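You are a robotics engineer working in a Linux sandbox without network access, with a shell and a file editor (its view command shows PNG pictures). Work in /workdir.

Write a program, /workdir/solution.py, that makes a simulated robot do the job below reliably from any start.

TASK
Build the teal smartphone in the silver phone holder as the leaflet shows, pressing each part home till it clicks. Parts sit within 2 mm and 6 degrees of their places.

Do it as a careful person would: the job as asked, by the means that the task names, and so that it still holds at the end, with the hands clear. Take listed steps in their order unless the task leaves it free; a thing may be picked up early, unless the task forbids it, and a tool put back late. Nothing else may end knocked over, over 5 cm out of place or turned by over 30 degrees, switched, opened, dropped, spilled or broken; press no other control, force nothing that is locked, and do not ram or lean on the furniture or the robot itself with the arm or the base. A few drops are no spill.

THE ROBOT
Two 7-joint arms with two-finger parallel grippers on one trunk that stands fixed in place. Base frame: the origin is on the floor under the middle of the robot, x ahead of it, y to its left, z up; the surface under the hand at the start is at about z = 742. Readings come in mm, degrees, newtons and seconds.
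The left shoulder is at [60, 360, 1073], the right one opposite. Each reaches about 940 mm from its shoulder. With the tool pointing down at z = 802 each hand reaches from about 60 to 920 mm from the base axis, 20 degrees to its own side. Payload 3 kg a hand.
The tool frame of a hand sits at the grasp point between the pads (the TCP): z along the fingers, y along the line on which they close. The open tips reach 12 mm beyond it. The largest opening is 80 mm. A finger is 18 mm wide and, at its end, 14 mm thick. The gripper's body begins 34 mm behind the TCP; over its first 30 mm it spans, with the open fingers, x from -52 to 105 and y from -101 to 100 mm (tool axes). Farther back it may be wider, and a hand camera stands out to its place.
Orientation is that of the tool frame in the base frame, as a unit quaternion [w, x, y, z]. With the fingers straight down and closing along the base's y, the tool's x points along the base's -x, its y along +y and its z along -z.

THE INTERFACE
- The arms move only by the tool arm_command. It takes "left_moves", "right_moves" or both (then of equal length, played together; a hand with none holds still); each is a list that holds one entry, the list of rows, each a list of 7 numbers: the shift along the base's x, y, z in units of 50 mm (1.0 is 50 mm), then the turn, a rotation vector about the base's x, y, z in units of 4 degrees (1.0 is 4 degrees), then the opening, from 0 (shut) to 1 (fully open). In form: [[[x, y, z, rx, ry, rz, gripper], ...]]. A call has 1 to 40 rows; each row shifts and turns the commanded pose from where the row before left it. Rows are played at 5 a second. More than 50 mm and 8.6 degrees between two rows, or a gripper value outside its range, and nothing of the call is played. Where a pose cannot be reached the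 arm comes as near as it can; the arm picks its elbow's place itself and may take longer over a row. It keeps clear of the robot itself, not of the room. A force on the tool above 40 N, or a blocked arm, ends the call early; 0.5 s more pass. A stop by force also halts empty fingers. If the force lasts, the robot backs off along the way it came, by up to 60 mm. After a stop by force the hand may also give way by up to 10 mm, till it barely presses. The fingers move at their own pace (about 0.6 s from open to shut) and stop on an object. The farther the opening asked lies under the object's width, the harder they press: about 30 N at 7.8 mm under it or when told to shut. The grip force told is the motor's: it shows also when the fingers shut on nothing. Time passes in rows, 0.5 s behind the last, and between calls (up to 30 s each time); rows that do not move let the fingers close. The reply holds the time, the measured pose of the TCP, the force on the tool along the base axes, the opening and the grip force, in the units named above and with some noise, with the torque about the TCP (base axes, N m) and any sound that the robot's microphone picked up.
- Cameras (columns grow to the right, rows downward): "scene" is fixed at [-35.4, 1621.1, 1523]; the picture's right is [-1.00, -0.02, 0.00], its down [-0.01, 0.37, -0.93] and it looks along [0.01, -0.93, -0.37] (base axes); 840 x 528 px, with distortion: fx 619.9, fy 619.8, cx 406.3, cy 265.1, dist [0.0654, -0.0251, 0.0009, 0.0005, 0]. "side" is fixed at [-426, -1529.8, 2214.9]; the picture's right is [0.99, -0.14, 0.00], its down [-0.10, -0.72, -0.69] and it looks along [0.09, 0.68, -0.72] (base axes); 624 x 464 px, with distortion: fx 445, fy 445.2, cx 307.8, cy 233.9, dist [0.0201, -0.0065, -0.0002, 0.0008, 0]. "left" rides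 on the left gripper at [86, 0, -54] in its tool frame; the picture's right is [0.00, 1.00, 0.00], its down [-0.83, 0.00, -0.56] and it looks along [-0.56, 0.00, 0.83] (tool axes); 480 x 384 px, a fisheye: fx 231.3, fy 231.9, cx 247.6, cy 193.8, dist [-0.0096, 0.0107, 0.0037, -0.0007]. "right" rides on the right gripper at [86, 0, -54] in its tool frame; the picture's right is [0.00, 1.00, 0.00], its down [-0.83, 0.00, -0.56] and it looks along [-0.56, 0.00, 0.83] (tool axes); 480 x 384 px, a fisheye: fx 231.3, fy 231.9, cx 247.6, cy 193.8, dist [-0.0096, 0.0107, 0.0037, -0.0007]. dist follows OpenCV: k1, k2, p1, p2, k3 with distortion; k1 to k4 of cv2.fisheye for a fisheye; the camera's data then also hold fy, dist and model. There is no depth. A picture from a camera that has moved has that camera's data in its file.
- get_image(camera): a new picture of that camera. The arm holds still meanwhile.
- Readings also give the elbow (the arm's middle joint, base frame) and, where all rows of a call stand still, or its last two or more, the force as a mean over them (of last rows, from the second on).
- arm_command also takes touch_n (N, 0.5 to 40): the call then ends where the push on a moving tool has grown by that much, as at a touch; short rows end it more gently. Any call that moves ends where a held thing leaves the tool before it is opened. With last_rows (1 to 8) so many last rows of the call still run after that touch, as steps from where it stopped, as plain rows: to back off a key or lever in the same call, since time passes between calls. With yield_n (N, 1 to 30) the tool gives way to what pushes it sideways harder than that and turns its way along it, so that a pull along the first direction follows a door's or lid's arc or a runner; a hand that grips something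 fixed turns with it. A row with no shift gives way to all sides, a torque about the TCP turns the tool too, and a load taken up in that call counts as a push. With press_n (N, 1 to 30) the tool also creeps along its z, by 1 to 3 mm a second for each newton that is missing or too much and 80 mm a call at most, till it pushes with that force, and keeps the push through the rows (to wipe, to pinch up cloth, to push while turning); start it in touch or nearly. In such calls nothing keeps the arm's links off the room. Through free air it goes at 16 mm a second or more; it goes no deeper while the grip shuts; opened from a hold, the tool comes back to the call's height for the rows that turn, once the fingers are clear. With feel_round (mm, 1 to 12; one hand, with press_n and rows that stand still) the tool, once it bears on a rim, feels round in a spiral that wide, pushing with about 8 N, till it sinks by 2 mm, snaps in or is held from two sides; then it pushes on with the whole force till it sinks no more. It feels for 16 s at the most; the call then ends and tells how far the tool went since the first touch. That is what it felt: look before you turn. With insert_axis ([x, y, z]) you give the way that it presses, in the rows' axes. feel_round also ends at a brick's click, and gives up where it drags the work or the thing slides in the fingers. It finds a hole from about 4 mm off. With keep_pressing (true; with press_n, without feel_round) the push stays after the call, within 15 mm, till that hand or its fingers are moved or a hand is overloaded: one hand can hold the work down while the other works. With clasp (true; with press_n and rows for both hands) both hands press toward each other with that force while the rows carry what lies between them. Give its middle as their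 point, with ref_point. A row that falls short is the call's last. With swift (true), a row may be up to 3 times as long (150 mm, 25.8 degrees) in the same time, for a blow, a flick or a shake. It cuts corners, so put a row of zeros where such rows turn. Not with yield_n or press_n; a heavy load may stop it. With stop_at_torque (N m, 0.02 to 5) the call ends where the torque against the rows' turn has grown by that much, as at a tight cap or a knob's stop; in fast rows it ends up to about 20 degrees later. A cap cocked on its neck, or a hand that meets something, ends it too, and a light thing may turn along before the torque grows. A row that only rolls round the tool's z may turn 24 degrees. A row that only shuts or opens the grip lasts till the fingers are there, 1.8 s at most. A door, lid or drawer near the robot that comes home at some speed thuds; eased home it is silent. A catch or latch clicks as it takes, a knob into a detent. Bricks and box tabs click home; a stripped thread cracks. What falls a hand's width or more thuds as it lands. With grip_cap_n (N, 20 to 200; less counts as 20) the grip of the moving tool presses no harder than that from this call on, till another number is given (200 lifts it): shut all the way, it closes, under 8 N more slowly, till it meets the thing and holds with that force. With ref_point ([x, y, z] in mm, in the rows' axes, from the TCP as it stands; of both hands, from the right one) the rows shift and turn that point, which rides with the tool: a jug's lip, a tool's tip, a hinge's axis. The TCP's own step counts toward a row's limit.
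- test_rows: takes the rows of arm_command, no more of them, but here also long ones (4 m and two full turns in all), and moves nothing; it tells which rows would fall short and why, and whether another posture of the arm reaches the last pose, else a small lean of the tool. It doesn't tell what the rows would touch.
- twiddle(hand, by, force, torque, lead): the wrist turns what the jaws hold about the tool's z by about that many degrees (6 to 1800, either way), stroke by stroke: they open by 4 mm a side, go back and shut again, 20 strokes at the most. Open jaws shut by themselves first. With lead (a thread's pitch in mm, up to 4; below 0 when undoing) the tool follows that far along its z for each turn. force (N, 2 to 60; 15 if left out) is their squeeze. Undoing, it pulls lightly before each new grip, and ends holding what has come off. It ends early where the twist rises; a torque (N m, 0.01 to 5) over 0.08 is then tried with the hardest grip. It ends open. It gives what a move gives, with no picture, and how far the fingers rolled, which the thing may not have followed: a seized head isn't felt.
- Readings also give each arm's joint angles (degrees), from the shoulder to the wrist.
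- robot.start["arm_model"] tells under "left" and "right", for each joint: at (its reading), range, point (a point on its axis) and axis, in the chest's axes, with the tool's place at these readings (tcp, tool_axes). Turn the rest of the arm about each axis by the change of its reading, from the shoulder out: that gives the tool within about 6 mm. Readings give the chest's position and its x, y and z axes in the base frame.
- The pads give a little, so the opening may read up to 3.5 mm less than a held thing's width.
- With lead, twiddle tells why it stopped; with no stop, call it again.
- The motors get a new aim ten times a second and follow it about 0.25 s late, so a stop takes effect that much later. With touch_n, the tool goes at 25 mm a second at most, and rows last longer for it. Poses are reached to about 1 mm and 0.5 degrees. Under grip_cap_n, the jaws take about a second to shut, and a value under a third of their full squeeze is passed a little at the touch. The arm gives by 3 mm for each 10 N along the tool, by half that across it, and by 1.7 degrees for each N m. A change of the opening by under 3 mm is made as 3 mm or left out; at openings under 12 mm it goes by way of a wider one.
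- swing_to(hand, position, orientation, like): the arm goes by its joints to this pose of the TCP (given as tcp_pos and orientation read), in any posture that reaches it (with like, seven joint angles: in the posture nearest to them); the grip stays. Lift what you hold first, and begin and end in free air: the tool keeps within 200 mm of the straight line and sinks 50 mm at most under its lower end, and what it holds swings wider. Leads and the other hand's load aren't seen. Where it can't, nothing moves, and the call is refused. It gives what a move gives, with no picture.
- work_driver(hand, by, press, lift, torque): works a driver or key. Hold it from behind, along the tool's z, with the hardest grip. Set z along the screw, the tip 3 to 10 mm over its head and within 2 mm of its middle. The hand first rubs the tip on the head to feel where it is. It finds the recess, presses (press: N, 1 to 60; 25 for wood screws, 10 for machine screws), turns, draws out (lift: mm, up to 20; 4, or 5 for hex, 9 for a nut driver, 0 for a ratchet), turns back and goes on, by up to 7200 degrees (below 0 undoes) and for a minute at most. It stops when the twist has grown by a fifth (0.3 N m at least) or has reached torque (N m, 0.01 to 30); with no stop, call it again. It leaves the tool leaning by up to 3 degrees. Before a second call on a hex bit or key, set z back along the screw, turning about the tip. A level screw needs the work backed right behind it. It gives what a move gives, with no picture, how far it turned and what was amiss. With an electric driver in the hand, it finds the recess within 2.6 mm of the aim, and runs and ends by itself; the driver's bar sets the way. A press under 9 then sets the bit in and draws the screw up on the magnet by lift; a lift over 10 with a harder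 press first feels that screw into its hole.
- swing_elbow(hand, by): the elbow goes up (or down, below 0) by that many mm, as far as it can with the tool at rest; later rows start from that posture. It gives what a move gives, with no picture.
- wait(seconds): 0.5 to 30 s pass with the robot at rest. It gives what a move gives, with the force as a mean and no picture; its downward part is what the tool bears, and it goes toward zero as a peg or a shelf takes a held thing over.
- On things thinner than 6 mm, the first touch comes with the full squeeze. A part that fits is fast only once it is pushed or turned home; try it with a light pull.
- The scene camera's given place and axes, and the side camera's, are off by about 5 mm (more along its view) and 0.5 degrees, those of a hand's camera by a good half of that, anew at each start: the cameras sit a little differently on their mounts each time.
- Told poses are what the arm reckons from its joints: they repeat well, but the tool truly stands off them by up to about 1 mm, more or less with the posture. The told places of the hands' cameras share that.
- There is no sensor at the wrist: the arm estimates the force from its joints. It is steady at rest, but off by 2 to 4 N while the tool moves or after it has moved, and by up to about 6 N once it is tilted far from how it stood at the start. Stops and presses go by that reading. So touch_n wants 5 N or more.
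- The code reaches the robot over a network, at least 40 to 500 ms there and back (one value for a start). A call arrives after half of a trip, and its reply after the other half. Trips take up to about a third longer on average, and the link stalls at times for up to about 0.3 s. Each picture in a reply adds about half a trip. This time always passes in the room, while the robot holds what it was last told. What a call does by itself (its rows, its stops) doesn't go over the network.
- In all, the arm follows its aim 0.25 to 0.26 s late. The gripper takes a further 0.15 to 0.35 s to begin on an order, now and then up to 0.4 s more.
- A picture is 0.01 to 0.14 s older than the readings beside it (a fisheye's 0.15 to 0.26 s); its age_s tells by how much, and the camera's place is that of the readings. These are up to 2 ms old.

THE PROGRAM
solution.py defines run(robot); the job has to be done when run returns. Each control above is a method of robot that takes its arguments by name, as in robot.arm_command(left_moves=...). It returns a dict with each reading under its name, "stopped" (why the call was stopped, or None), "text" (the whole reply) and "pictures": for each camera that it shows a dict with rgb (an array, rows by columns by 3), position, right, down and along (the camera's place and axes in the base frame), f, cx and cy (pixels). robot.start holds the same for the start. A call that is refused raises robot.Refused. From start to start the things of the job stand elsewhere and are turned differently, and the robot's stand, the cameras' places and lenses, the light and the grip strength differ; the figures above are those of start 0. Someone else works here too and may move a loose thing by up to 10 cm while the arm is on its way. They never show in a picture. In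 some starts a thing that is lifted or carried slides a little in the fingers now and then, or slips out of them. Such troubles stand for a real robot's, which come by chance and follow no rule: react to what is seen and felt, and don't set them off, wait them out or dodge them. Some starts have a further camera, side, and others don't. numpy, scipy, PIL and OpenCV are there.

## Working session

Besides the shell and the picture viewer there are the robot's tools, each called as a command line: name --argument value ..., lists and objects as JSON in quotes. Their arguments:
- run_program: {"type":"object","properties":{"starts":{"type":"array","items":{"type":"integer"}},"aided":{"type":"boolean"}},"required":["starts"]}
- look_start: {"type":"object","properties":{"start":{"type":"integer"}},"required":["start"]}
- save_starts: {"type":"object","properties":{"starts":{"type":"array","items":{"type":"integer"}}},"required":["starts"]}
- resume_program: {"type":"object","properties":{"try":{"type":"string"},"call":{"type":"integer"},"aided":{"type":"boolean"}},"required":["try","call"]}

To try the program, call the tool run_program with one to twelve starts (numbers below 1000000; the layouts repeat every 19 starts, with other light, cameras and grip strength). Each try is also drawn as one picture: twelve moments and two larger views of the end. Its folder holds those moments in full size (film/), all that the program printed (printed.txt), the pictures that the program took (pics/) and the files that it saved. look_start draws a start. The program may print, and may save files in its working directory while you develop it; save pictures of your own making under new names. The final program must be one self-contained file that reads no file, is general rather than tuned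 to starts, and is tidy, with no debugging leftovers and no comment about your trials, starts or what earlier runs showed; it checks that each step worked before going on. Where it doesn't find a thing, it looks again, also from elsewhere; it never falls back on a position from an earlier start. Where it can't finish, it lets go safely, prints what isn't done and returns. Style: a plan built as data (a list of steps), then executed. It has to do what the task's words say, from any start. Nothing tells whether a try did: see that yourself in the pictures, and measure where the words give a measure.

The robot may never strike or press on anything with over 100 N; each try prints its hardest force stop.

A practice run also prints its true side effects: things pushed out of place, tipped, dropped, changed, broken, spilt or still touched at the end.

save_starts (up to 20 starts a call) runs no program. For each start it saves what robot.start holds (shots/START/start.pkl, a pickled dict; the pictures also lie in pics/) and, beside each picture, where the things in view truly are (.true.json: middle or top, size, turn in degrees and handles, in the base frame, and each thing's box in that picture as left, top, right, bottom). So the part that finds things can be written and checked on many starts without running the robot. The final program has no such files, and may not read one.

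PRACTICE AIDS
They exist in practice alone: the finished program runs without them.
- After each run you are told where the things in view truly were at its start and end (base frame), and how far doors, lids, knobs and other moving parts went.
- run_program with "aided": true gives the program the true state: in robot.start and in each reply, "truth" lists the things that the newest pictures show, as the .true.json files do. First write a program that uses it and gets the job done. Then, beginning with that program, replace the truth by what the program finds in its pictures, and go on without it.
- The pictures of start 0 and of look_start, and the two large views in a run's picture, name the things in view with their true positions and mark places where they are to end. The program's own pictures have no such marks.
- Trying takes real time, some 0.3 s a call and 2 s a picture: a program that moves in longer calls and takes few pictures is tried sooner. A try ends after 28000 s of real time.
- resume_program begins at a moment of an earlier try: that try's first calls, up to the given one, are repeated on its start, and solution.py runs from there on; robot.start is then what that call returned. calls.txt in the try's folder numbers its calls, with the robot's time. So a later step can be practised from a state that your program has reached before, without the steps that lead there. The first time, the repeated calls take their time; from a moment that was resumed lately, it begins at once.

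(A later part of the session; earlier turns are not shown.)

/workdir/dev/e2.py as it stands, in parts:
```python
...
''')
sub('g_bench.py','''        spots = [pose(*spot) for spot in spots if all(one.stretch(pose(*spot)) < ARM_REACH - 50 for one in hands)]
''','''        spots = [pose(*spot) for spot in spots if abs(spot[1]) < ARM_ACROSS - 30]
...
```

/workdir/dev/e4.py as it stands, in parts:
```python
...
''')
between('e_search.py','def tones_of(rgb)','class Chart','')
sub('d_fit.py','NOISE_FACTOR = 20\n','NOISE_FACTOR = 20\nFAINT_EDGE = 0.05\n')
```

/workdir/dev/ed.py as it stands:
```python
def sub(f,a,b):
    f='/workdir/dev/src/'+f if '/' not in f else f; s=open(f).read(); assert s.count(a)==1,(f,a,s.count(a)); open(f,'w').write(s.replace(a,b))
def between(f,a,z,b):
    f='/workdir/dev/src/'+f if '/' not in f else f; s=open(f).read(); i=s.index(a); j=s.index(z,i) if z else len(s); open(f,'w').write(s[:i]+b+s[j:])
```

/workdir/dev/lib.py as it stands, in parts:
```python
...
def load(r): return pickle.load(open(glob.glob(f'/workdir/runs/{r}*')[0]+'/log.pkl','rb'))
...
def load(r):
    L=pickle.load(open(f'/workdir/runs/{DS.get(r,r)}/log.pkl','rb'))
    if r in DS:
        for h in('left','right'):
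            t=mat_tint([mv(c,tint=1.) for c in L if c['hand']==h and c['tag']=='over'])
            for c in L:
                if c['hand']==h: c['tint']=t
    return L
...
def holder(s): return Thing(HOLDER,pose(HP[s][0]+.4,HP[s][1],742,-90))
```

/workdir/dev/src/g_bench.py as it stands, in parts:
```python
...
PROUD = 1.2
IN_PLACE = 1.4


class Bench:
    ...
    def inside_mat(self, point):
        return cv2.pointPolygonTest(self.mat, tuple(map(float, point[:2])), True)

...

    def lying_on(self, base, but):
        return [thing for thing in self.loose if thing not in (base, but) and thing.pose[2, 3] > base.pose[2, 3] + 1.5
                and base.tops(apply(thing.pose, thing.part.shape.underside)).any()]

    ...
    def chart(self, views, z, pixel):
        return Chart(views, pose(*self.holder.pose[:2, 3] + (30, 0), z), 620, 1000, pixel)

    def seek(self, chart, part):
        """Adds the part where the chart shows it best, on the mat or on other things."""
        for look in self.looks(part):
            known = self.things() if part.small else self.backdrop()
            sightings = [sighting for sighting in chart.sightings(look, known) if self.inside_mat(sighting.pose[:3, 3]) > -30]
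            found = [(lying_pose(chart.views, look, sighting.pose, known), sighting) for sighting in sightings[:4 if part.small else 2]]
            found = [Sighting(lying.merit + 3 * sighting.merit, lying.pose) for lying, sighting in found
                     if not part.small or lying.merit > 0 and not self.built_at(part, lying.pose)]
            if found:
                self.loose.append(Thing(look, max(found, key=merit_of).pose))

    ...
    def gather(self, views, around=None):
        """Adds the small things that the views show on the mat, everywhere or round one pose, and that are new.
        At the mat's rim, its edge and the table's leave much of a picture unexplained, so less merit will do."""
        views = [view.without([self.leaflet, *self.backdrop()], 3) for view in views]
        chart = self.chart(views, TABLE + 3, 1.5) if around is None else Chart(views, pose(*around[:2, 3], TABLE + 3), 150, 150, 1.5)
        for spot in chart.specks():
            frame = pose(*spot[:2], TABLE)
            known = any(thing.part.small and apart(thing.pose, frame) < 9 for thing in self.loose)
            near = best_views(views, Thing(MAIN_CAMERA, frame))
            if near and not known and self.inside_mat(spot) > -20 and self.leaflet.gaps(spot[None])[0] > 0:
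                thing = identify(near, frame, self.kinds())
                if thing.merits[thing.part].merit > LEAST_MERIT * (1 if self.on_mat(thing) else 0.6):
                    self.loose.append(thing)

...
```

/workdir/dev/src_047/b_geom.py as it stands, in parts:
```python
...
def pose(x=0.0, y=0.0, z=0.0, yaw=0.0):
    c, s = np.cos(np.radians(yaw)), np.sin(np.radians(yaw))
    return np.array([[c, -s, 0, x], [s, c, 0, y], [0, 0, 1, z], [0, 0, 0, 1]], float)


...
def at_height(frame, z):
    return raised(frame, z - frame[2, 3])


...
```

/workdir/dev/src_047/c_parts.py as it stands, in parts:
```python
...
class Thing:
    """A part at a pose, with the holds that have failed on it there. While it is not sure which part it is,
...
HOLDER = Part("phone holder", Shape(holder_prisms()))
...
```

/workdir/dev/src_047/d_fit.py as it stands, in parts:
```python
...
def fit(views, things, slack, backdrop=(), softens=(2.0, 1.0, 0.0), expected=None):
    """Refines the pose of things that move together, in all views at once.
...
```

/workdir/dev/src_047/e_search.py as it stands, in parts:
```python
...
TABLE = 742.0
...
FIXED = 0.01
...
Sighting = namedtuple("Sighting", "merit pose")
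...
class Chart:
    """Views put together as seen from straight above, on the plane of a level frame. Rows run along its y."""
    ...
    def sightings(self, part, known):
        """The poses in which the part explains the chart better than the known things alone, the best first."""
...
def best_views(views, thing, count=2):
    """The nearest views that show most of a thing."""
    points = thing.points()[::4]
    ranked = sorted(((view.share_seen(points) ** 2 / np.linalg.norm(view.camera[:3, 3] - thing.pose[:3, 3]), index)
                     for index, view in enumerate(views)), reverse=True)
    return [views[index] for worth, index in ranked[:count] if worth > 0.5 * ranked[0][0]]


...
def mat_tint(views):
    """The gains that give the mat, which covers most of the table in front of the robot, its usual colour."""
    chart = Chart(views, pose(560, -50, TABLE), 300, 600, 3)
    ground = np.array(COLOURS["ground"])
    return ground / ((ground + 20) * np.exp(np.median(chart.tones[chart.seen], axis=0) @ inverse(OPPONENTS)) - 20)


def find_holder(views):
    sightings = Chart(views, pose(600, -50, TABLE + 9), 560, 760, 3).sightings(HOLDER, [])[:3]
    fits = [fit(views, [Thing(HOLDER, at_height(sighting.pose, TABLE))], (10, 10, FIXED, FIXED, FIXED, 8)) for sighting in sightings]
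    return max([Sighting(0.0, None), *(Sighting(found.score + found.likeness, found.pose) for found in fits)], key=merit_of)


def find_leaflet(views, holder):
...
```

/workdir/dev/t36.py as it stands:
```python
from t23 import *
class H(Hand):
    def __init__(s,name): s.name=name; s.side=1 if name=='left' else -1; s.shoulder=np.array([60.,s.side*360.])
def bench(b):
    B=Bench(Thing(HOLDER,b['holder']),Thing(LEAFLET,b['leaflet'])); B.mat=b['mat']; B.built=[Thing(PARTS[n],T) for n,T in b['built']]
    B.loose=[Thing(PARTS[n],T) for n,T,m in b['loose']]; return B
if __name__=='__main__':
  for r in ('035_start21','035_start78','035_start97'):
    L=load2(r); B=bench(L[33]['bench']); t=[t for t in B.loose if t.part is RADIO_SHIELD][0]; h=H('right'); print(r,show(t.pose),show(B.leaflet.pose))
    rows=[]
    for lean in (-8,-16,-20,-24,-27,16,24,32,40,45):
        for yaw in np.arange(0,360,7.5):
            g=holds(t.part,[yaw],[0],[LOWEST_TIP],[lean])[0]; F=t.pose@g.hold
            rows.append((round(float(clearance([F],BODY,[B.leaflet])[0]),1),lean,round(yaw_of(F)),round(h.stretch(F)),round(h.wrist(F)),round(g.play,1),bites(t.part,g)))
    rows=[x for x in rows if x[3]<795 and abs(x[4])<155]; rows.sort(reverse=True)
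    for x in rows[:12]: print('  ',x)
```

View /workdir/v/a.png

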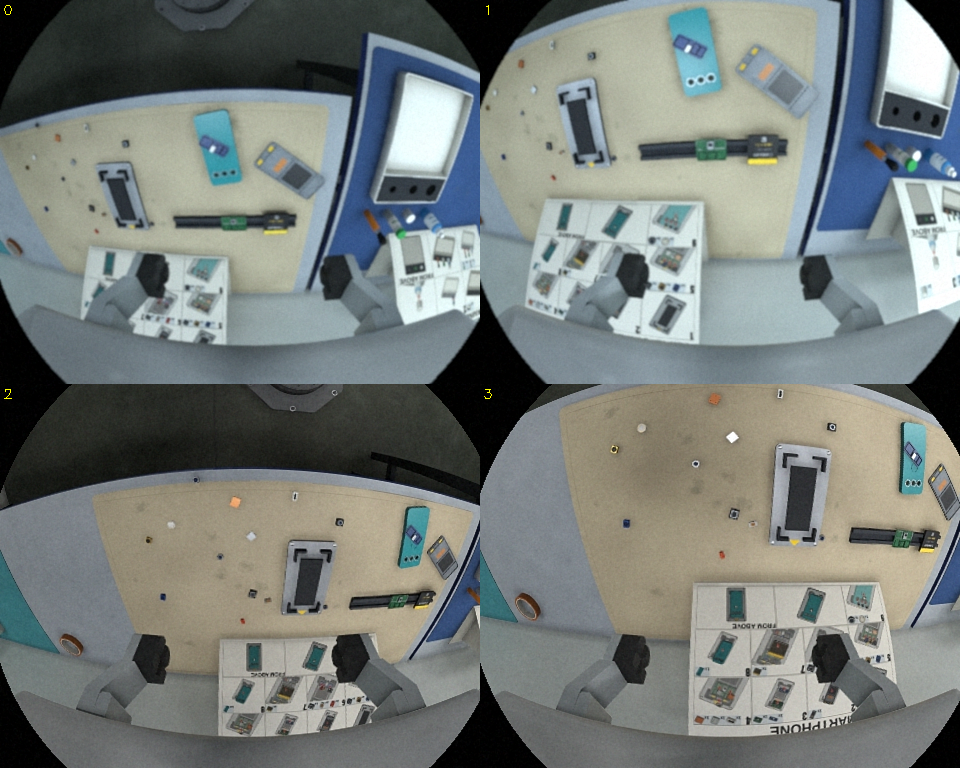

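```bash
cd /workdir/dev; cat > t48.py <<'E'
from t36 import *
out=[]
for d in sorted(glob.glob('/workdir/runs/03[67]_*')+glob.glob('/workdir/runs/04[067]_*'))[int(sys.argv[1])::2]:
    r=d.split('/')[-1]; L=pickle.load(open(d+'/log.pkl','rb'))[:4]
    for c in L: c['rgb']=cv2.imdecode(c['rgb'],1)
    V=[]
    for own in (L[:2],L[2:]):
        t=mat_tint([mv(c,tint=1.) for c in own]); V+=[mv(c,tint=t) for c in own]
    S=Chart(V, pose(600, -50, TABLE + 9), 560, 760, 3).sightings(HOLDER, [])[:2]; row=[]
    for s in S:
        T=Thing(HOLDER, at_height(s.pose, TABLE)); f=fit(V, [T], (10, 10, FIXED, FIXED, FIXED, 8))
        g=[fit([v],[T],(10, 10, FIXED, FIXED, FIXED, 8)) for v in best_views(V,T)]
        row+=[s.merit,f.score+f.likeness,np.mean([x.score+x.likeness for x in g] or [0])]
    out.append(row)
pickle.dump(out,open('/tmp/h%s.pkl'%sys.argv[1],'wb'))
E
(python t48.py 0 &  python t48.py 1; wait); python - <<'E'
import pickle,numpy as np
A=np.array(pickle.load(open('/tmp/h0.pkl','rb'))+pickle.load(open('/tmp/h1.pkl','rb'))); print(len(A)); print(np.percentile(A,[0,5,50,95,100],axis=0).round(2))
E
```

```text
60
[[ 0.71  0.39  1.46  0.1  -0.85 -0.82]
 [ 0.8   0.71  1.51  0.16 -0.63 -0.64]
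 [ 0.86  1.26  1.71  0.23 -0.26 -0.26]
 [ 0.9   1.61  1.78  0.28  0.12  0.06]
 [ 0.92  1.7   1.8   0.32  0.26  0.19]]
```

```bash
cd /workdir/dev; python - <<'E'
from ed import *
between('e_search.py','def find_holder(views):','    return max([Sighting(0.0, None)','''def find_holder(views):
    """The cameras do not yet agree closely, so the holder is fitted to each view by itself."""
    sightings = Chart(views, pose(600, -50, TABLE + 9), 560, 760, 3).sightings(HOLDER, [])[:3]
    things = [Thing(HOLDER, at_height(sighting.pose, TABLE)) for sighting in sightings]
    fits = [fit([view], [thing], (10, 10, FIXED, FIXED, FIXED, 8)) for thing in things for view in best_views(views, thing)]
''')
sub('g_bench.py','''    def lying_on(self''','''    def on_table(self, point):
        """Whether a part may lie at that point: on the mat, at its rim or on the bare table to its right."""
        return max(self.inside_mat(point[:2] + (0, aside)) for aside in (0, BARE_TABLE)) > -20

    def lying_on(self''')
sub('g_bench.py','IN_PLACE = 1.4\n','IN_PLACE = 1.4\nBARE_TABLE = 110.0\n')
sub('g_bench.py','if self.inside_mat(sighting.pose[:3, 3]) > -30]','if self.on_table(sighting.pose[:3, 3])]')
sub('g_bench.py','self.inside_mat(spot) > -20 and','self.on_table(spot) and')
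sub('g_bench.py','pose(*self.holder.pose[:2, 3] + (30, 0), z), 620, 1000, pixel)','pose(*self.holder.pose[:2, 3] + (30, -40), z), 620, 1080, pixel)')
E
sed -n '/def any_grip/,/def rolling_grip/p' src/g_bench.py
cat > t49.py <<'E'
from t36 import *
import collections
D=collections.defaultdict(list)
for d in sorted(glob.glob('/workdir/runs/03[67]_*')+glob.glob('/workdir/runs/04[067]_*')):
    ev=[l for l in open(d+'/events.txt') if ' cal right' in l]
    if not ev: continue
    import re
    a=[eval(x) for x in re.findall(r'\[[^\]]*,[^\]]*\]',ev[-1])]; s=int(d.split('start')[1])
    D[s%19].append((a[1][0]-a[0][0],a[1][1]-a[0][1],a[1][3]))
for k in sorted(D): print(k,[tuple(round(x) for x in v) for v in D[k]])
E
python t49.py
```

```text
    def any_grip(self, hand, thing):
        """The best grip for just moving the thing elsewhere, or None. Beside the mat it lies lower than the mat's
        top, so the fingers should keep off the mat, and the more so the farther out it lies."""
        part, handle = thing.part, thing.part.handle
        shifts = np.linspace(-1, 1, 5) * max(6, 0.35 * handle.length)
        tips, yaws = np.arange(LOWEST_TIP if part.small else handle.low, handle.top - 1.4, 1.3), range(0, 360, 15)
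        if not part.small:
            grips = [grip for grip in holds(part, yaws[::6], shifts, tips, (0, -8, 8)) if grip.width < FULL_OPENING - 8]
        elif thing.pose[2, 3] > TABLE:
            grips = holds(part, yaws, shifts, tips, (0, *LEANS))
        elif self.bench.on_mat(thing):
            grips = holds(part, yaws, shifts, [handle.low]) + holds(part, yaws, shifts, [LOWEST_TIP], LEANS)
        else:
            weight = 0.1 if self.bench.inside_mat(thing.pose[:3, 3]) > -7 else 0.3
            grips = [grip._replace(cost=grip.cost + weight * max(-5, *map(self.bench.inside_mat, finger_ends(thing, grip))))
                     for grip in holds(part, yaws, shifts, [LOWEST_TIP])]
        return self.taking(hand, thing, [grip for grip in grips if bites(part, grip)], BODY_LEEWAY)

    def rolling_grip(self, hand, thing):
0 [(171, -37, 0), (173, -42, 2), (171, -39, 0), (169, -37, 0)]
1 [(159, -6, 0), (162, -5, 0), (165, -6, 0)]
2 [(116, 17, 2), (115, 17, 2), (120, 8, 4), (110, 20, 2), (118, 16, 4), (117, 20, 4), (114, 17, 2), (116, 21, 2), (112, 20, 2), (115, 19, 2)]
3 [(130, 120, 4), (130, 122, 4), (129, 118, 4)]
4 [(160, -1, 0), (163, -6, 0), (159, -1, 0), (165, -5, 0)]
5 [(151, -37, 2), (152, -37, 2), (152, -39, 2), (152, -39, 2)]
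6 [(162, 1, 0), (162, -5, 0), (162, -2, 0)]
7 [(148, -93, 6), (149, -88, 6)]
8 [(171, 0, 0), (171, 0, 0)]
9 [(163, -31, 2), (168, -34, 2)]
10 [(129, -43, 6), (128, -42, 6), (125, -41, 6), (130, -38, 6)]
11 [(152, 36, -2), (152, 36, -2)]
12 [(174, -7, 0), (174, -11, 2)]
13 [(148, -23, -2), (143, -28, -2), (148, -31, -2)]
14 [(161, -2, 0), (160, 0, 0)]
15 [(163, 108, 0), (164, 110, 0)]
16 [(166, 1, 0), (168, 2, 0)]
17 [(173, 19, 0), (174, 16, 0), (174, 18, 0)]
18 [(166, -29, 0), (165, -31, 0)]
```

```bash
cd /workdir/dev; wc -l src/*; cat src/g_bench*
```

```text
   21 src/a_head.py
  162 src/b_geom.py
  186 src/c_parts.py
  248 src/d_fit.py
  218 src/e_search.py
  191 src/f_hand.py
  358 src/g_bench.py
  372 src/h_builder.py
 1756 total


# ---------------------------------------------------------------- what lies where

PROUD = 1.2
IN_PLACE = 1.4
BARE_TABLE = 110.0


class Bench:
    """The holder, the leaflet, the mat's outline, the parts built so far and the things that lie loose.
    The upset part is one that may have turned over in a mishap."""

    def __init__(self, holder, leaflet):
        self.holder, self.leaflet, self.mat = holder, leaflet, None
        self.built, self.loose, self.upset = [], [], None

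    def things(self, but=None):
        return [thing for thing in (self.holder, *self.built, *self.loose) if thing is not but]

    def backdrop(self, but=None):
        """The things that others may lie on or be seen against."""
        return [thing for thing in self.things(but) if thing in self.built or not thing.part.small]

    def seat(self, step):
        return next(thing for thing in self.things() if thing.part is step.parent).pose @ step.place

    def offset(self, step, thing):
        """How far the thing is from the step's seat, its turn included."""
        lever = 0.5 * thing.part.shape.radius * (thing.part.symmetry < 5)
        misses = [twist_between(seat, thing.pose) for seat in thing.part.likes(self.seat(step))]
        return min(np.hypot(np.hypot(*miss[:2]), lever * np.radians(miss[5])) for miss in misses)

    def build(self, step):
        """Notes that the step's part is home."""
        seat = self.seat(step)
        self.loose = [thing for thing in self.loose if thing.part.name != step.part.name or apart(thing.pose, seat) > 5]
        self.built.append(Thing(step.part, seat))
        self.upset = None

    def inside_mat(self, point):
        return cv2.pointPolygonTest(self.mat, tuple(map(float, point[:2])), True)

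    def on_mat(self, thing):
        return self.inside_mat(thing.pose[:3, 3]) > 3

    def on_table(self, point):
        """Whether a part may lie at that point: on the mat, at its rim or on the bare table to its right."""
        return max(self.inside_mat(point[:2] + (0, aside)) for aside in (0, BARE_TABLE)) > -20

    def lying_on(self, base, but):
        return [thing for thing in self.loose if thing not in (base, but) and thing.pose[2, 3] > base.pose[2, 3] + 1.5
                and base.tops(apply(thing.pose, thing.part.shape.underside)).any()]

    def lacks(self, part, among=None):
        """Whether there must be one more such part than there are among some things, or among all that are known."""
        return sum(thing.part.name == part.name for thing in (self.things() if among is None else among)) < STOCK[part.name]

    def looks(self, part):
        """All the ways in which such a part may show."""
        return (self.upset, *self.upset.overturned) if self.upset and self.upset.name == part.name else (part,)

    def kinds(self):
        """All that a small loose thing may be."""
        return [look for part in SMALL_PARTS if self.lacks(part, self.built) for look in self.looks(part)]

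    def likeliest(self, part):
        """The loose thing that is known to be that part, or else the one that looks most like it."""
        def odds(thing):
            own = [sighting.merit for look, sighting in thing.merits.items() if look.name == part.name]
            return 2 * max(own) - thing.merits[thing.part].merit if own else 0

        sure = [thing for thing in self.loose if thing.part.name == part.name and not thing.merits]
        unsure = [thing for thing in self.loose if odds(thing) > LEAST_MERIT / 2]
        if sure:
            return min(sure, key=lambda thing: apart(thing.pose, self.holder.pose))
        return max(unsure, key=odds, default=None)

    def chart(self, views, z, pixel):
        return Chart(views, pose(*self.holder.pose[:2, 3] + (30, -40), z), 620, 1080, pixel)

    def seek(self, chart, part):
        """Adds the part where the chart shows it best, on the mat or on other things."""
        for look in self.looks(part):
            known = self.things() if part.small else self.backdrop()
            sightings = [sighting for sighting in chart.sightings(look, known) if self.on_table(sighting.pose[:3, 3])]
            found = [(lying_pose(chart.views, look, sighting.pose, known), sighting) for sighting in sightings[:4 if part.small else 2]]
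            found = [Sighting(lying.merit + 3 * sighting.merit, lying.pose) for lying, sighting in found
                     if not part.small or lying.merit > 0 and not self.built_at(part, lying.pose)]
            if found:
                self.loose.append(Thing(look, max(found, key=merit_of).pose))

    def built_at(self, part, frame):
        return any(thing.part.name == part.name and apart(thing.pose, frame) < 5 for thing in self.built)

    def gather(self, views, around=None):
        """Adds the small things that the views show on the mat, everywhere or round one pose, and that are new.
        At the mat's rim, its edge and the table's leave much of a picture unexplained, so less merit will do."""
        views = [view.without([self.leaflet, *self.backdrop()], 3) for view in views]
        chart = self.chart(views, TABLE + 3, 1.5) if around is None else Chart(views, pose(*around[:2, 3], TABLE + 3), 150, 150, 1.5)
        for spot in chart.specks():
            frame = pose(*spot[:2], TABLE)
            known = any(thing.part.small and apart(thing.pose, frame) < 9 for thing in self.loose)
            near = best_views(views, Thing(MAIN_CAMERA, frame))
            if near and not known and self.on_table(spot) and self.leaflet.gaps(spot[None])[0] > 0:
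                thing = identify(near, frame, self.kinds())
                if thing.merits[thing.part].merit > LEAST_MERIT * (1 if self.on_mat(thing) else 0.6):
                    self.loose.append(thing)

    def sight_phone(self, views, loose):
        """Refits the holder with the phone in it, and then the phone, which has a little play there, unless it is hidden."""
        views = [view.without([loose], 2) for view in views]
        group = [self.holder, *self.built]
        self.holder, *self.built = carried(group, fit(views, group, (2, 2, FIXED, FIXED, FIXED, 1), softens=(1.5, 0.0)).pose)
        if self.built and max(view.share_seen(self.built[0].points()) for view in views) > 0.3:
            found = fit(views, self.built, (0.4, 0.4, FIXED, FIXED, FIXED, 0.3), [self.holder], (0.0,), raised(self.holder.pose, PAD_TOP))
            self.built = carried(self.built, found.pose)

    def measure(self, views, thing):
        """Settles what a loose thing is and how it lies, from two close views. Tells whether it is there at all."""
        if self.holder.gaps(thing.pose[None, :3, 3] * (1, 1, 0))[0] < 0:
            self.sight_phone(views, thing)
        others = self.backdrop(thing)
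        if thing.merits:
            found = identify([view.without([self.leaflet, *others], 3) for view in views], thing.pose, self.kinds())
            thing.part, thing.pose, thing.merits = found.part, found.pose, {}
        part, looks = thing.part, self.looks(thing.part)
        tilt = FIXED if part.small or tilt_of(thing.pose) < 1 else 4
        starts = [thing if look is part else turned(views, look, thing.pose, others, surroundings(part, thing.pose)) for look in looks]
        starts += [Thing(start.part, start.pose @ pose(yaw=90)) for start in starts if part.small and start.part.symmetry == 2]
        fits = [Thing(start.part, fit(views, [start], (4, 4, 1.5, tilt, tilt, 8), others).pose) for start in starts]
        focus = np.concatenate([surroundings(one.part, one.pose) for one in fits])
        merits = [judged(views, [one], others, focus).merit for one in fits]
        merit, best = max(merits), fits[np.argmax(merits)]
        thing.part, thing.pose = best.part, best.pose
        if merit < max(LEAST_MERIT, judged(views, others, (), focus).merit + LEAST_GAIN) or buried(part, thing.pose, others):
            self.loose.remove(thing)
        elif part.small:
            thing.pose = at_height(thing.pose, TABLE) if thing.pose[2, 3] < TABLE + 2.5 else thing.pose
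            self.loose = [one for one in self.loose if one is thing or not one.part.small or apart(one.pose, thing.pose) > 5]
        self.gather(views, thing.pose)
        return thing in self.loose


# ---------------------------------------------------------------- where the hands go

HOVER, CLOSE_SURVEY, SURVEY, OVERVIEW = TABLE + 45, TABLE + 100, TABLE + 145, TABLE + 310
BODY_ROOM, BODY_LEEWAY, PICK_ROOM, SEAT_ROOM = 25.0, 8.0, 2.5, 1.6
RELEASE, NARROWEST = 3.5, 12.5
SHIFTS = (0, -1, 1, -2, 2, -3.2, 3.2, -4.5, 4.5)
LEANS, LOWEST_TIP, LEAST_BITE, LEAN_INSET = (-8, 8, -16, 16, -24, 24), 0.4, 1.4, 2.2
ROLL_FROM, ROLL_TO, ROLL_SWEEP, ROLL_ROOM = 45, -24, 135.0, 4.5

# The hold is the hand's pose in the part's axes, the width that of the part between the fingers, and the
# play how much narrower it may get by turning between them. The landing is how it will be turned on its seat.
Grip = namedtuple("Grip", "cost hold width play opening landing", defaults=(None, None))


def cost_of(grip):
    return grip.cost if grip else np.inf


def clearance(frames, points, things, floor=TABLE):
    """For each of some poses, how far the points that it carries stay from the things and the table."""
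    frames = np.asarray(frames)
    placed = (points @ frames[:, :3, :3].transpose(0, 2, 1) + frames[:, None, :3, 3]).reshape(-1, 3)
    gaps = 2 * (placed[:, 2] - floor) + PICK_ROOM
    for thing in things:
        shape, local = thing.part.shape, apply(inverse(thing.pose), placed)
        near = (np.hypot(local[:, 0], local[:, 1]) < shape.radius + BODY_ROOM) & (local[:, 2] < shape.height + BODY_ROOM)
        gaps[near] = np.minimum(gaps[near], shape.gaps(local[near]))
    return gaps.reshape(len(frames), -1).min(axis=1)


def finger_ends(thing, grip):
    """The corners of the open fingers' ends when they are about to take the thing."""
    reach = grip.width / 2 + 4 + FINGER_THICKNESS
    return apply(thing.pose @ grip.hold, grid((-FINGER_HALF, FINGER_HALF), (-reach, reach), [0]))


def holds(part, yaws, shifts, tips, leans=(0,)):
    """The ways to hold a part. A leaning hand holds it near the fingertips' lower edge."""
    handle, grips = part.handle, []
    for yaw, shift, tip, lean in itertools.product(yaws, shifts, tips, leans):
        inset, edge = np.sign(lean) * np.array([LEAN_INSET, FINGER_HALF])
        hold = pose(handle.x, handle.y, tip, yaw) @ pose(x=shift + inset) @ rigid(turn([0, lean, 0])) @ pose(x=-edge)
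        across = np.abs(hold[:2, 1])
        width = handle.width if part.symmetry > 4 else float(across @ (handle.width, handle.length))
        play = width - (handle.width, handle.length)[across.argmax()]
        grips.append(Grip(0.12 * abs(shift) + 0.5 * (tip - tips[0]) + 0.15 * abs(lean) + 0.5 * play, hold, width, play))
    return grips


def bites(part, grip):
    """Whether both pads cover enough of the faces or corners that they would close on."""
    handle = part.handle
    rim = subdivided(disc(handle.width) if part.symmetry > 4 else rect(handle.width, handle.length), 1.0)
    x, y, z = apply(inverse(grip.hold), np.c_[rim + (handle.x, handle.y), np.full(len(rim), handle.top - LEAST_BITE)]).T
    covered = (np.abs(x) < FINGER_HALF - 0.5) & (z > 0)
    return all(covered[touched].sum() >= min(touched.sum(), 5) for touched in (y > y.max() - 0.15, y < y.min() + 0.15))


class Planner:
    """Chooses poses and ways for the hands that keep clear of the things on the bench."""

    def __init__(self, bench):
        self.bench = bench

    def room(self, frames):
        return clearance([at_height(frame, max(frame[2, 3], HOVER)) for frame in frames], BODY, [self.bench.leaflet]).min()

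    def drawn_back(self, frame, distance):
        return pose(*-distance * levelled(self.bench.leaflet.pose)[:2, 0]) @ frame

    def way(self, hand, target):
        """Waypoints to above a target: up and across, as far in front of the leaflet as need be."""
        height = max(hand.aim[2, 3], target[2, 3], HOVER)
        up, over = (hand.within_reach(at_height(frame, height)) for frame in (hand.aim, target))
        least = min(BODY_ROOM, self.room([up, over]) - 2)
        for back in range(0, 280, 40):
            way = [up, *(hand.within_reach(self.drawn_back(frame, back)) for frame in (up, over)), over]
            if self.room([frame for start, end in zip(way, way[1:]) for frame in hand.line(start, end, 20)]) > least:
                break
        return [*way, at_height(target, max(target[2, 3], HOVER))]

    def station(self, hand, frame):
        """The frame, brought within easy reach and drawn back from the leaflet as far as the hand needs."""
        frame = hand.within_reach(frame)
        while self.room([frame]) < BODY_ROOM:
            frame = self.drawn_back(frame, 5)
        return frame

    def close_stations(self, hand, thing):
        """Two poses above a thing, a quarter turn apart."""
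        x, y, z = thing.pose[:3, 3]
        stations = [self.station(hand, hand.posed(x, y, max(HOVER, z + 35), wrist)) for wrist in range(-120, 121, 30)]
        return min([*zip(stations, stations[3:]), *zip(stations[3:], stations)],
                   key=lambda pair: sum(apart(one, thing.pose) for one in pair) + 0.05 * abs(hand.wrist(pair[0]) - hand.wrist(hand.aim)))

    def hindrance(self, hand, frames, openings, things, wanted, leeway=0.0):
        """What speaks against each pose: strain, and too little room for the gripper's body or, at each of
        the openings, for its fingers. The body's outline is generous, and the leeway may cut into it."""
        things = [self.bench.leaflet, *things]
        fingers = np.min([clearance(frames, finger_points(opening), things) for opening in openings], axis=0)
        body = clearance(frames, BODY, things)
        cost = 2 * np.maximum(wanted - fingers, 0) + 0.1 * np.maximum(BODY_ROOM - body, 0) + 2 * np.maximum(-body, 0)
        return np.where((fingers > 0.1) & (body > -leeway), cost + [hand.strain(frame) for frame in frames], np.inf)

    def taking(self, hand, thing, grips, leeway=0.0):
        """The cheapest of the grips for taking the thing where it lies, with the opening for that, or None."""
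        def fumbled(grip):
            return any(abs(grip.hold[:3, 1] @ hold[:3, 1]) > 0.98 and apart(grip.hold, hold) < 2 for hold in thing.fumbles)

        grips = [grip for grip in grips if not fumbled(grip)]
        if not grips:
            return None
        frames, widths = thing.pose @ np.array([grip.hold for grip in grips]), np.array([grip.width for grip in grips])
        openings = np.maximum(widths + [[8], [4]], NARROWEST)
        costs = np.array([self.hindrance(hand, frames, (widths, opening), self.bench.things(thing), PICK_ROOM, leeway) + penalty
                          for penalty, opening in enumerate(openings)])
        return min((grip._replace(cost=grip.cost + cost.min(), opening=opening[cost.argmin()])
                    for grip, cost, opening in zip(grips, costs.T, openings.T) if np.isfinite(cost.min())), key=cost_of, default=None)

    def seating_grip(self, hand, thing, step):
        """The best grip with which the hand can both take the thing and lay it well on its seat, or None."""
        part, turns = thing.part, np.array(thing.part.likes(np.eye(4)))
        tips = np.arange(part.handle.low, max(part.handle.top - 2, part.handle.low + 0.1), 0.8)
        seats, grips = raised(self.bench.seat(step), PROUD * step.snaps) @ turns, []
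        for grip in holds(part, part.handle.yaws, SHIFTS, tips):
            openings = grip.width, max(grip.width + RELEASE, NARROWEST)
            costs = self.hindrance(hand, seats @ grip.hold, openings, self.bench.things(thing), SEAT_ROOM)
            grips += [grip._replace(cost=grip.cost + costs.min(), hold=like @ grip.hold, landing=turns[costs.argmin()] @ inverse(like))
                      for like in turns]
        least = min(map(cost_of, grips))
        return self.taking(hand, thing, [grip for grip in grips if grip.cost < least + 1.5])

    def any_grip(self, hand, thing):
        """The best grip for just moving the thing elsewhere, or None. Beside the mat it lies lower than the mat's
        top, so the fingers should keep off the mat, and the more so the farther out it lies."""
        part, handle = thing.part, thing.part.handle
        shifts = np.linspace(-1, 1, 5) * max(6, 0.35 * handle.length)
        tips, yaws = np.arange(LOWEST_TIP if part.small else handle.low, handle.top - 1.4, 1.3), range(0, 360, 15)
        if not part.small:
            grips = [grip for grip in holds(part, yaws[::6], shifts, tips, (0, -8, 8)) if grip.width < FULL_OPENING - 8]
        elif thing.pose[2, 3] > TABLE:
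            grips = holds(part, yaws, shifts, tips, (0, *LEANS))
        elif self.bench.on_mat(thing):
            grips = holds(part, yaws, shifts, [handle.low]) + holds(part, yaws, shifts, [LOWEST_TIP], LEANS)
        else:
            weight = 0.1 if self.bench.inside_mat(thing.pose[:3, 3]) > -7 else 0.3
            grips = [grip._replace(cost=grip.cost + weight * max(-5, *map(self.bench.inside_mat, finger_ends(thing, grip))))
                     for grip in holds(part, yaws, shifts, [LOWEST_TIP])]
        return self.taking(hand, thing, [grip for grip in grips if bites(part, grip)], BODY_LEEWAY)

    def rolling_grip(self, hand, thing):
        """The best grip for rolling an overturned thing over, or None. The hand leans far away from its shoulder."""
        grips = holds(thing.part, thing.part.handle.yaws, [-LEAN_INSET], [LOWEST_TIP], [ROLL_FROM])
        return self.taking(hand, thing, [grip for grip in grips if abs(hand.wrist(thing.pose @ grip.hold) + WRIST_MIDDLE) < 95])

    def spots(self, hand):
        """Spots on the mat that the hand reaches from any side, the nearest first."""
        spots = grid(np.arange(-200, 200, 20), np.arange(-400, 400, 20), [0]) + (*self.bench.holder.pose[:2, 3], TABLE)
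        spots = [pose(*spot) for spot in spots if self.bench.inside_mat(spot) > 15]
        spots = [spot for spot in spots if hand.stretch(spot) < ARM_REACH - 20 and -hand.side * spot[1, 3] < ARM_ACROSS - 30]
        spots = [spot for spot in spots if self.room([spot @ pose(yaw=yaw) for yaw in range(0, 360, 45)]) > BODY_ROOM]
        return sorted(spots, key=hand.detour)

    def rolling_sweep(self, hand):
        """Start and end of a low sweep over bare mat, for the hand leaning the other way."""
        lean = rigid(turn([0, ROLL_TO, 0]))
        lowest = apply(lean, np.r_[apply(inverse(hand.grip.hold), hand.load.part.shape.points), finger_points(0)])[:, 2].min()
        height = ROLL_ROOM - lowest
        things = [self.bench.leaflet, *self.bench.things(hand.load)]
        for spot, wrist in itertools.product(self.spots(hand), (45, 0, 90)):
            middle = hand.posed(*spot[:2, 3], TABLE + height, wrist)
            frames = [middle @ pose(x=x) @ lean for x in np.linspace(0.5, -0.5, 9) * ROLL_SWEEP]
            strip = apply(middle, grid(np.linspace(-0.8, 0.6, 18) * ROLL_SWEEP, np.linspace(-35, 35, 8), [-height]))
            if (min(map(self.bench.inside_mat, strip[::3])) > 15 and all(thing.gaps(strip).min() > 5 for thing in things)
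                    and clearance(frames, BODY, things).min() > 8
                    and all(hand.strain(frame) < 1 and hand.stretch(frame) > ARM_EASY + 30 for frame in frames)):
                return frames[0], frames[-1]
        raise Setback("the mat has no free stretch")

    def free_spot(self, hands, hand):
        """The best pose for the hand to leave its load at: nearby, well on the mat, with room all round,
        and where any hand can grip it again."""
        def drawback(spot):
            overhang = max(shape.radius + 35 - self.bench.inside_mat(spot[:3, 3]), 0)
            beyond = max(0, abs(spot[1, 3]) + 60 - ARM_ACROSS, *(one.stretch(spot) + 60 - ARM_REACH for one in hands))
            return hand.detour(spot) / 100 + overhang / 20 + (beyond / 15) ** 2

        shape, hold, things = hand.load.part.shape, hand.grip.hold, self.bench.things(hand.load)
        spots, yaws = self.spots(hand), range(0, 360, 30)
        landings = np.array([spot @ pose(yaw=yaw) for spot in spots for yaw in yaws])
        footprint = np.r_[apply(hold, finger_points(hand.width + 20)[::3]), np.c_[disc(50), np.zeros(20)], shape.underside[::7]]
        room = clearance(landings, footprint * (1, 1, 0), things, floor=0)
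        costs = (np.repeat([drawback(spot) for spot in spots], len(yaws)) + (np.maximum(20 - room, 0) / 5) ** 2
                 + self.hindrance(hand, landings @ hold, (hand.width + RELEASE,), things, PICK_ROOM) + np.where(room > 4, 0, np.inf))
        if not np.isfinite(costs.min()):
            raise Setback("the mat has no free spot")
        return landings[costs.argmin()] @ hold

    def press_pose(self, hand, step, thing):
        """The hand's pose with its fingertips on the part when that is home, and their opening."""
        handle, seat = step.part.handle, self.bench.seat(step)
        top = seat @ pose(handle.x, handle.y, handle.top)
        if step.brace:
            span = step.place[1, 3] - step.brace[1]
            options, opening = [(0, 0, -span / 2, yaw) for yaw in (0, 180)], span - FINGER_THICKNESS
        else:
            shifts = itertools.product(np.arange(-4.5, 5, 1.5), np.arange(-9, 10, 1.5), (0, 90, 180, 270))
            options, opening = [(0.1 * abs(x) + 0.07 * abs(y), *apply(pose(yaw=yaw), [x, y, 0])[:2], yaw) for x, y, yaw in shifts], 0
        frames = [top @ pose(x, y, 0, yaw) for _, x, y, yaw in options]
        things = [Thing(step.part, raised(seat, -1)), *self.bench.things(thing)]
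        costs = self.hindrance(hand, [raised(frame, 0.2) for frame in frames], (opening,), things, SEAT_ROOM) + [one[0] for one in options]
        if not np.isfinite(costs.min()):
            raise Setback("there is no room to press it")
        return frames[costs.argmin()], opening
```

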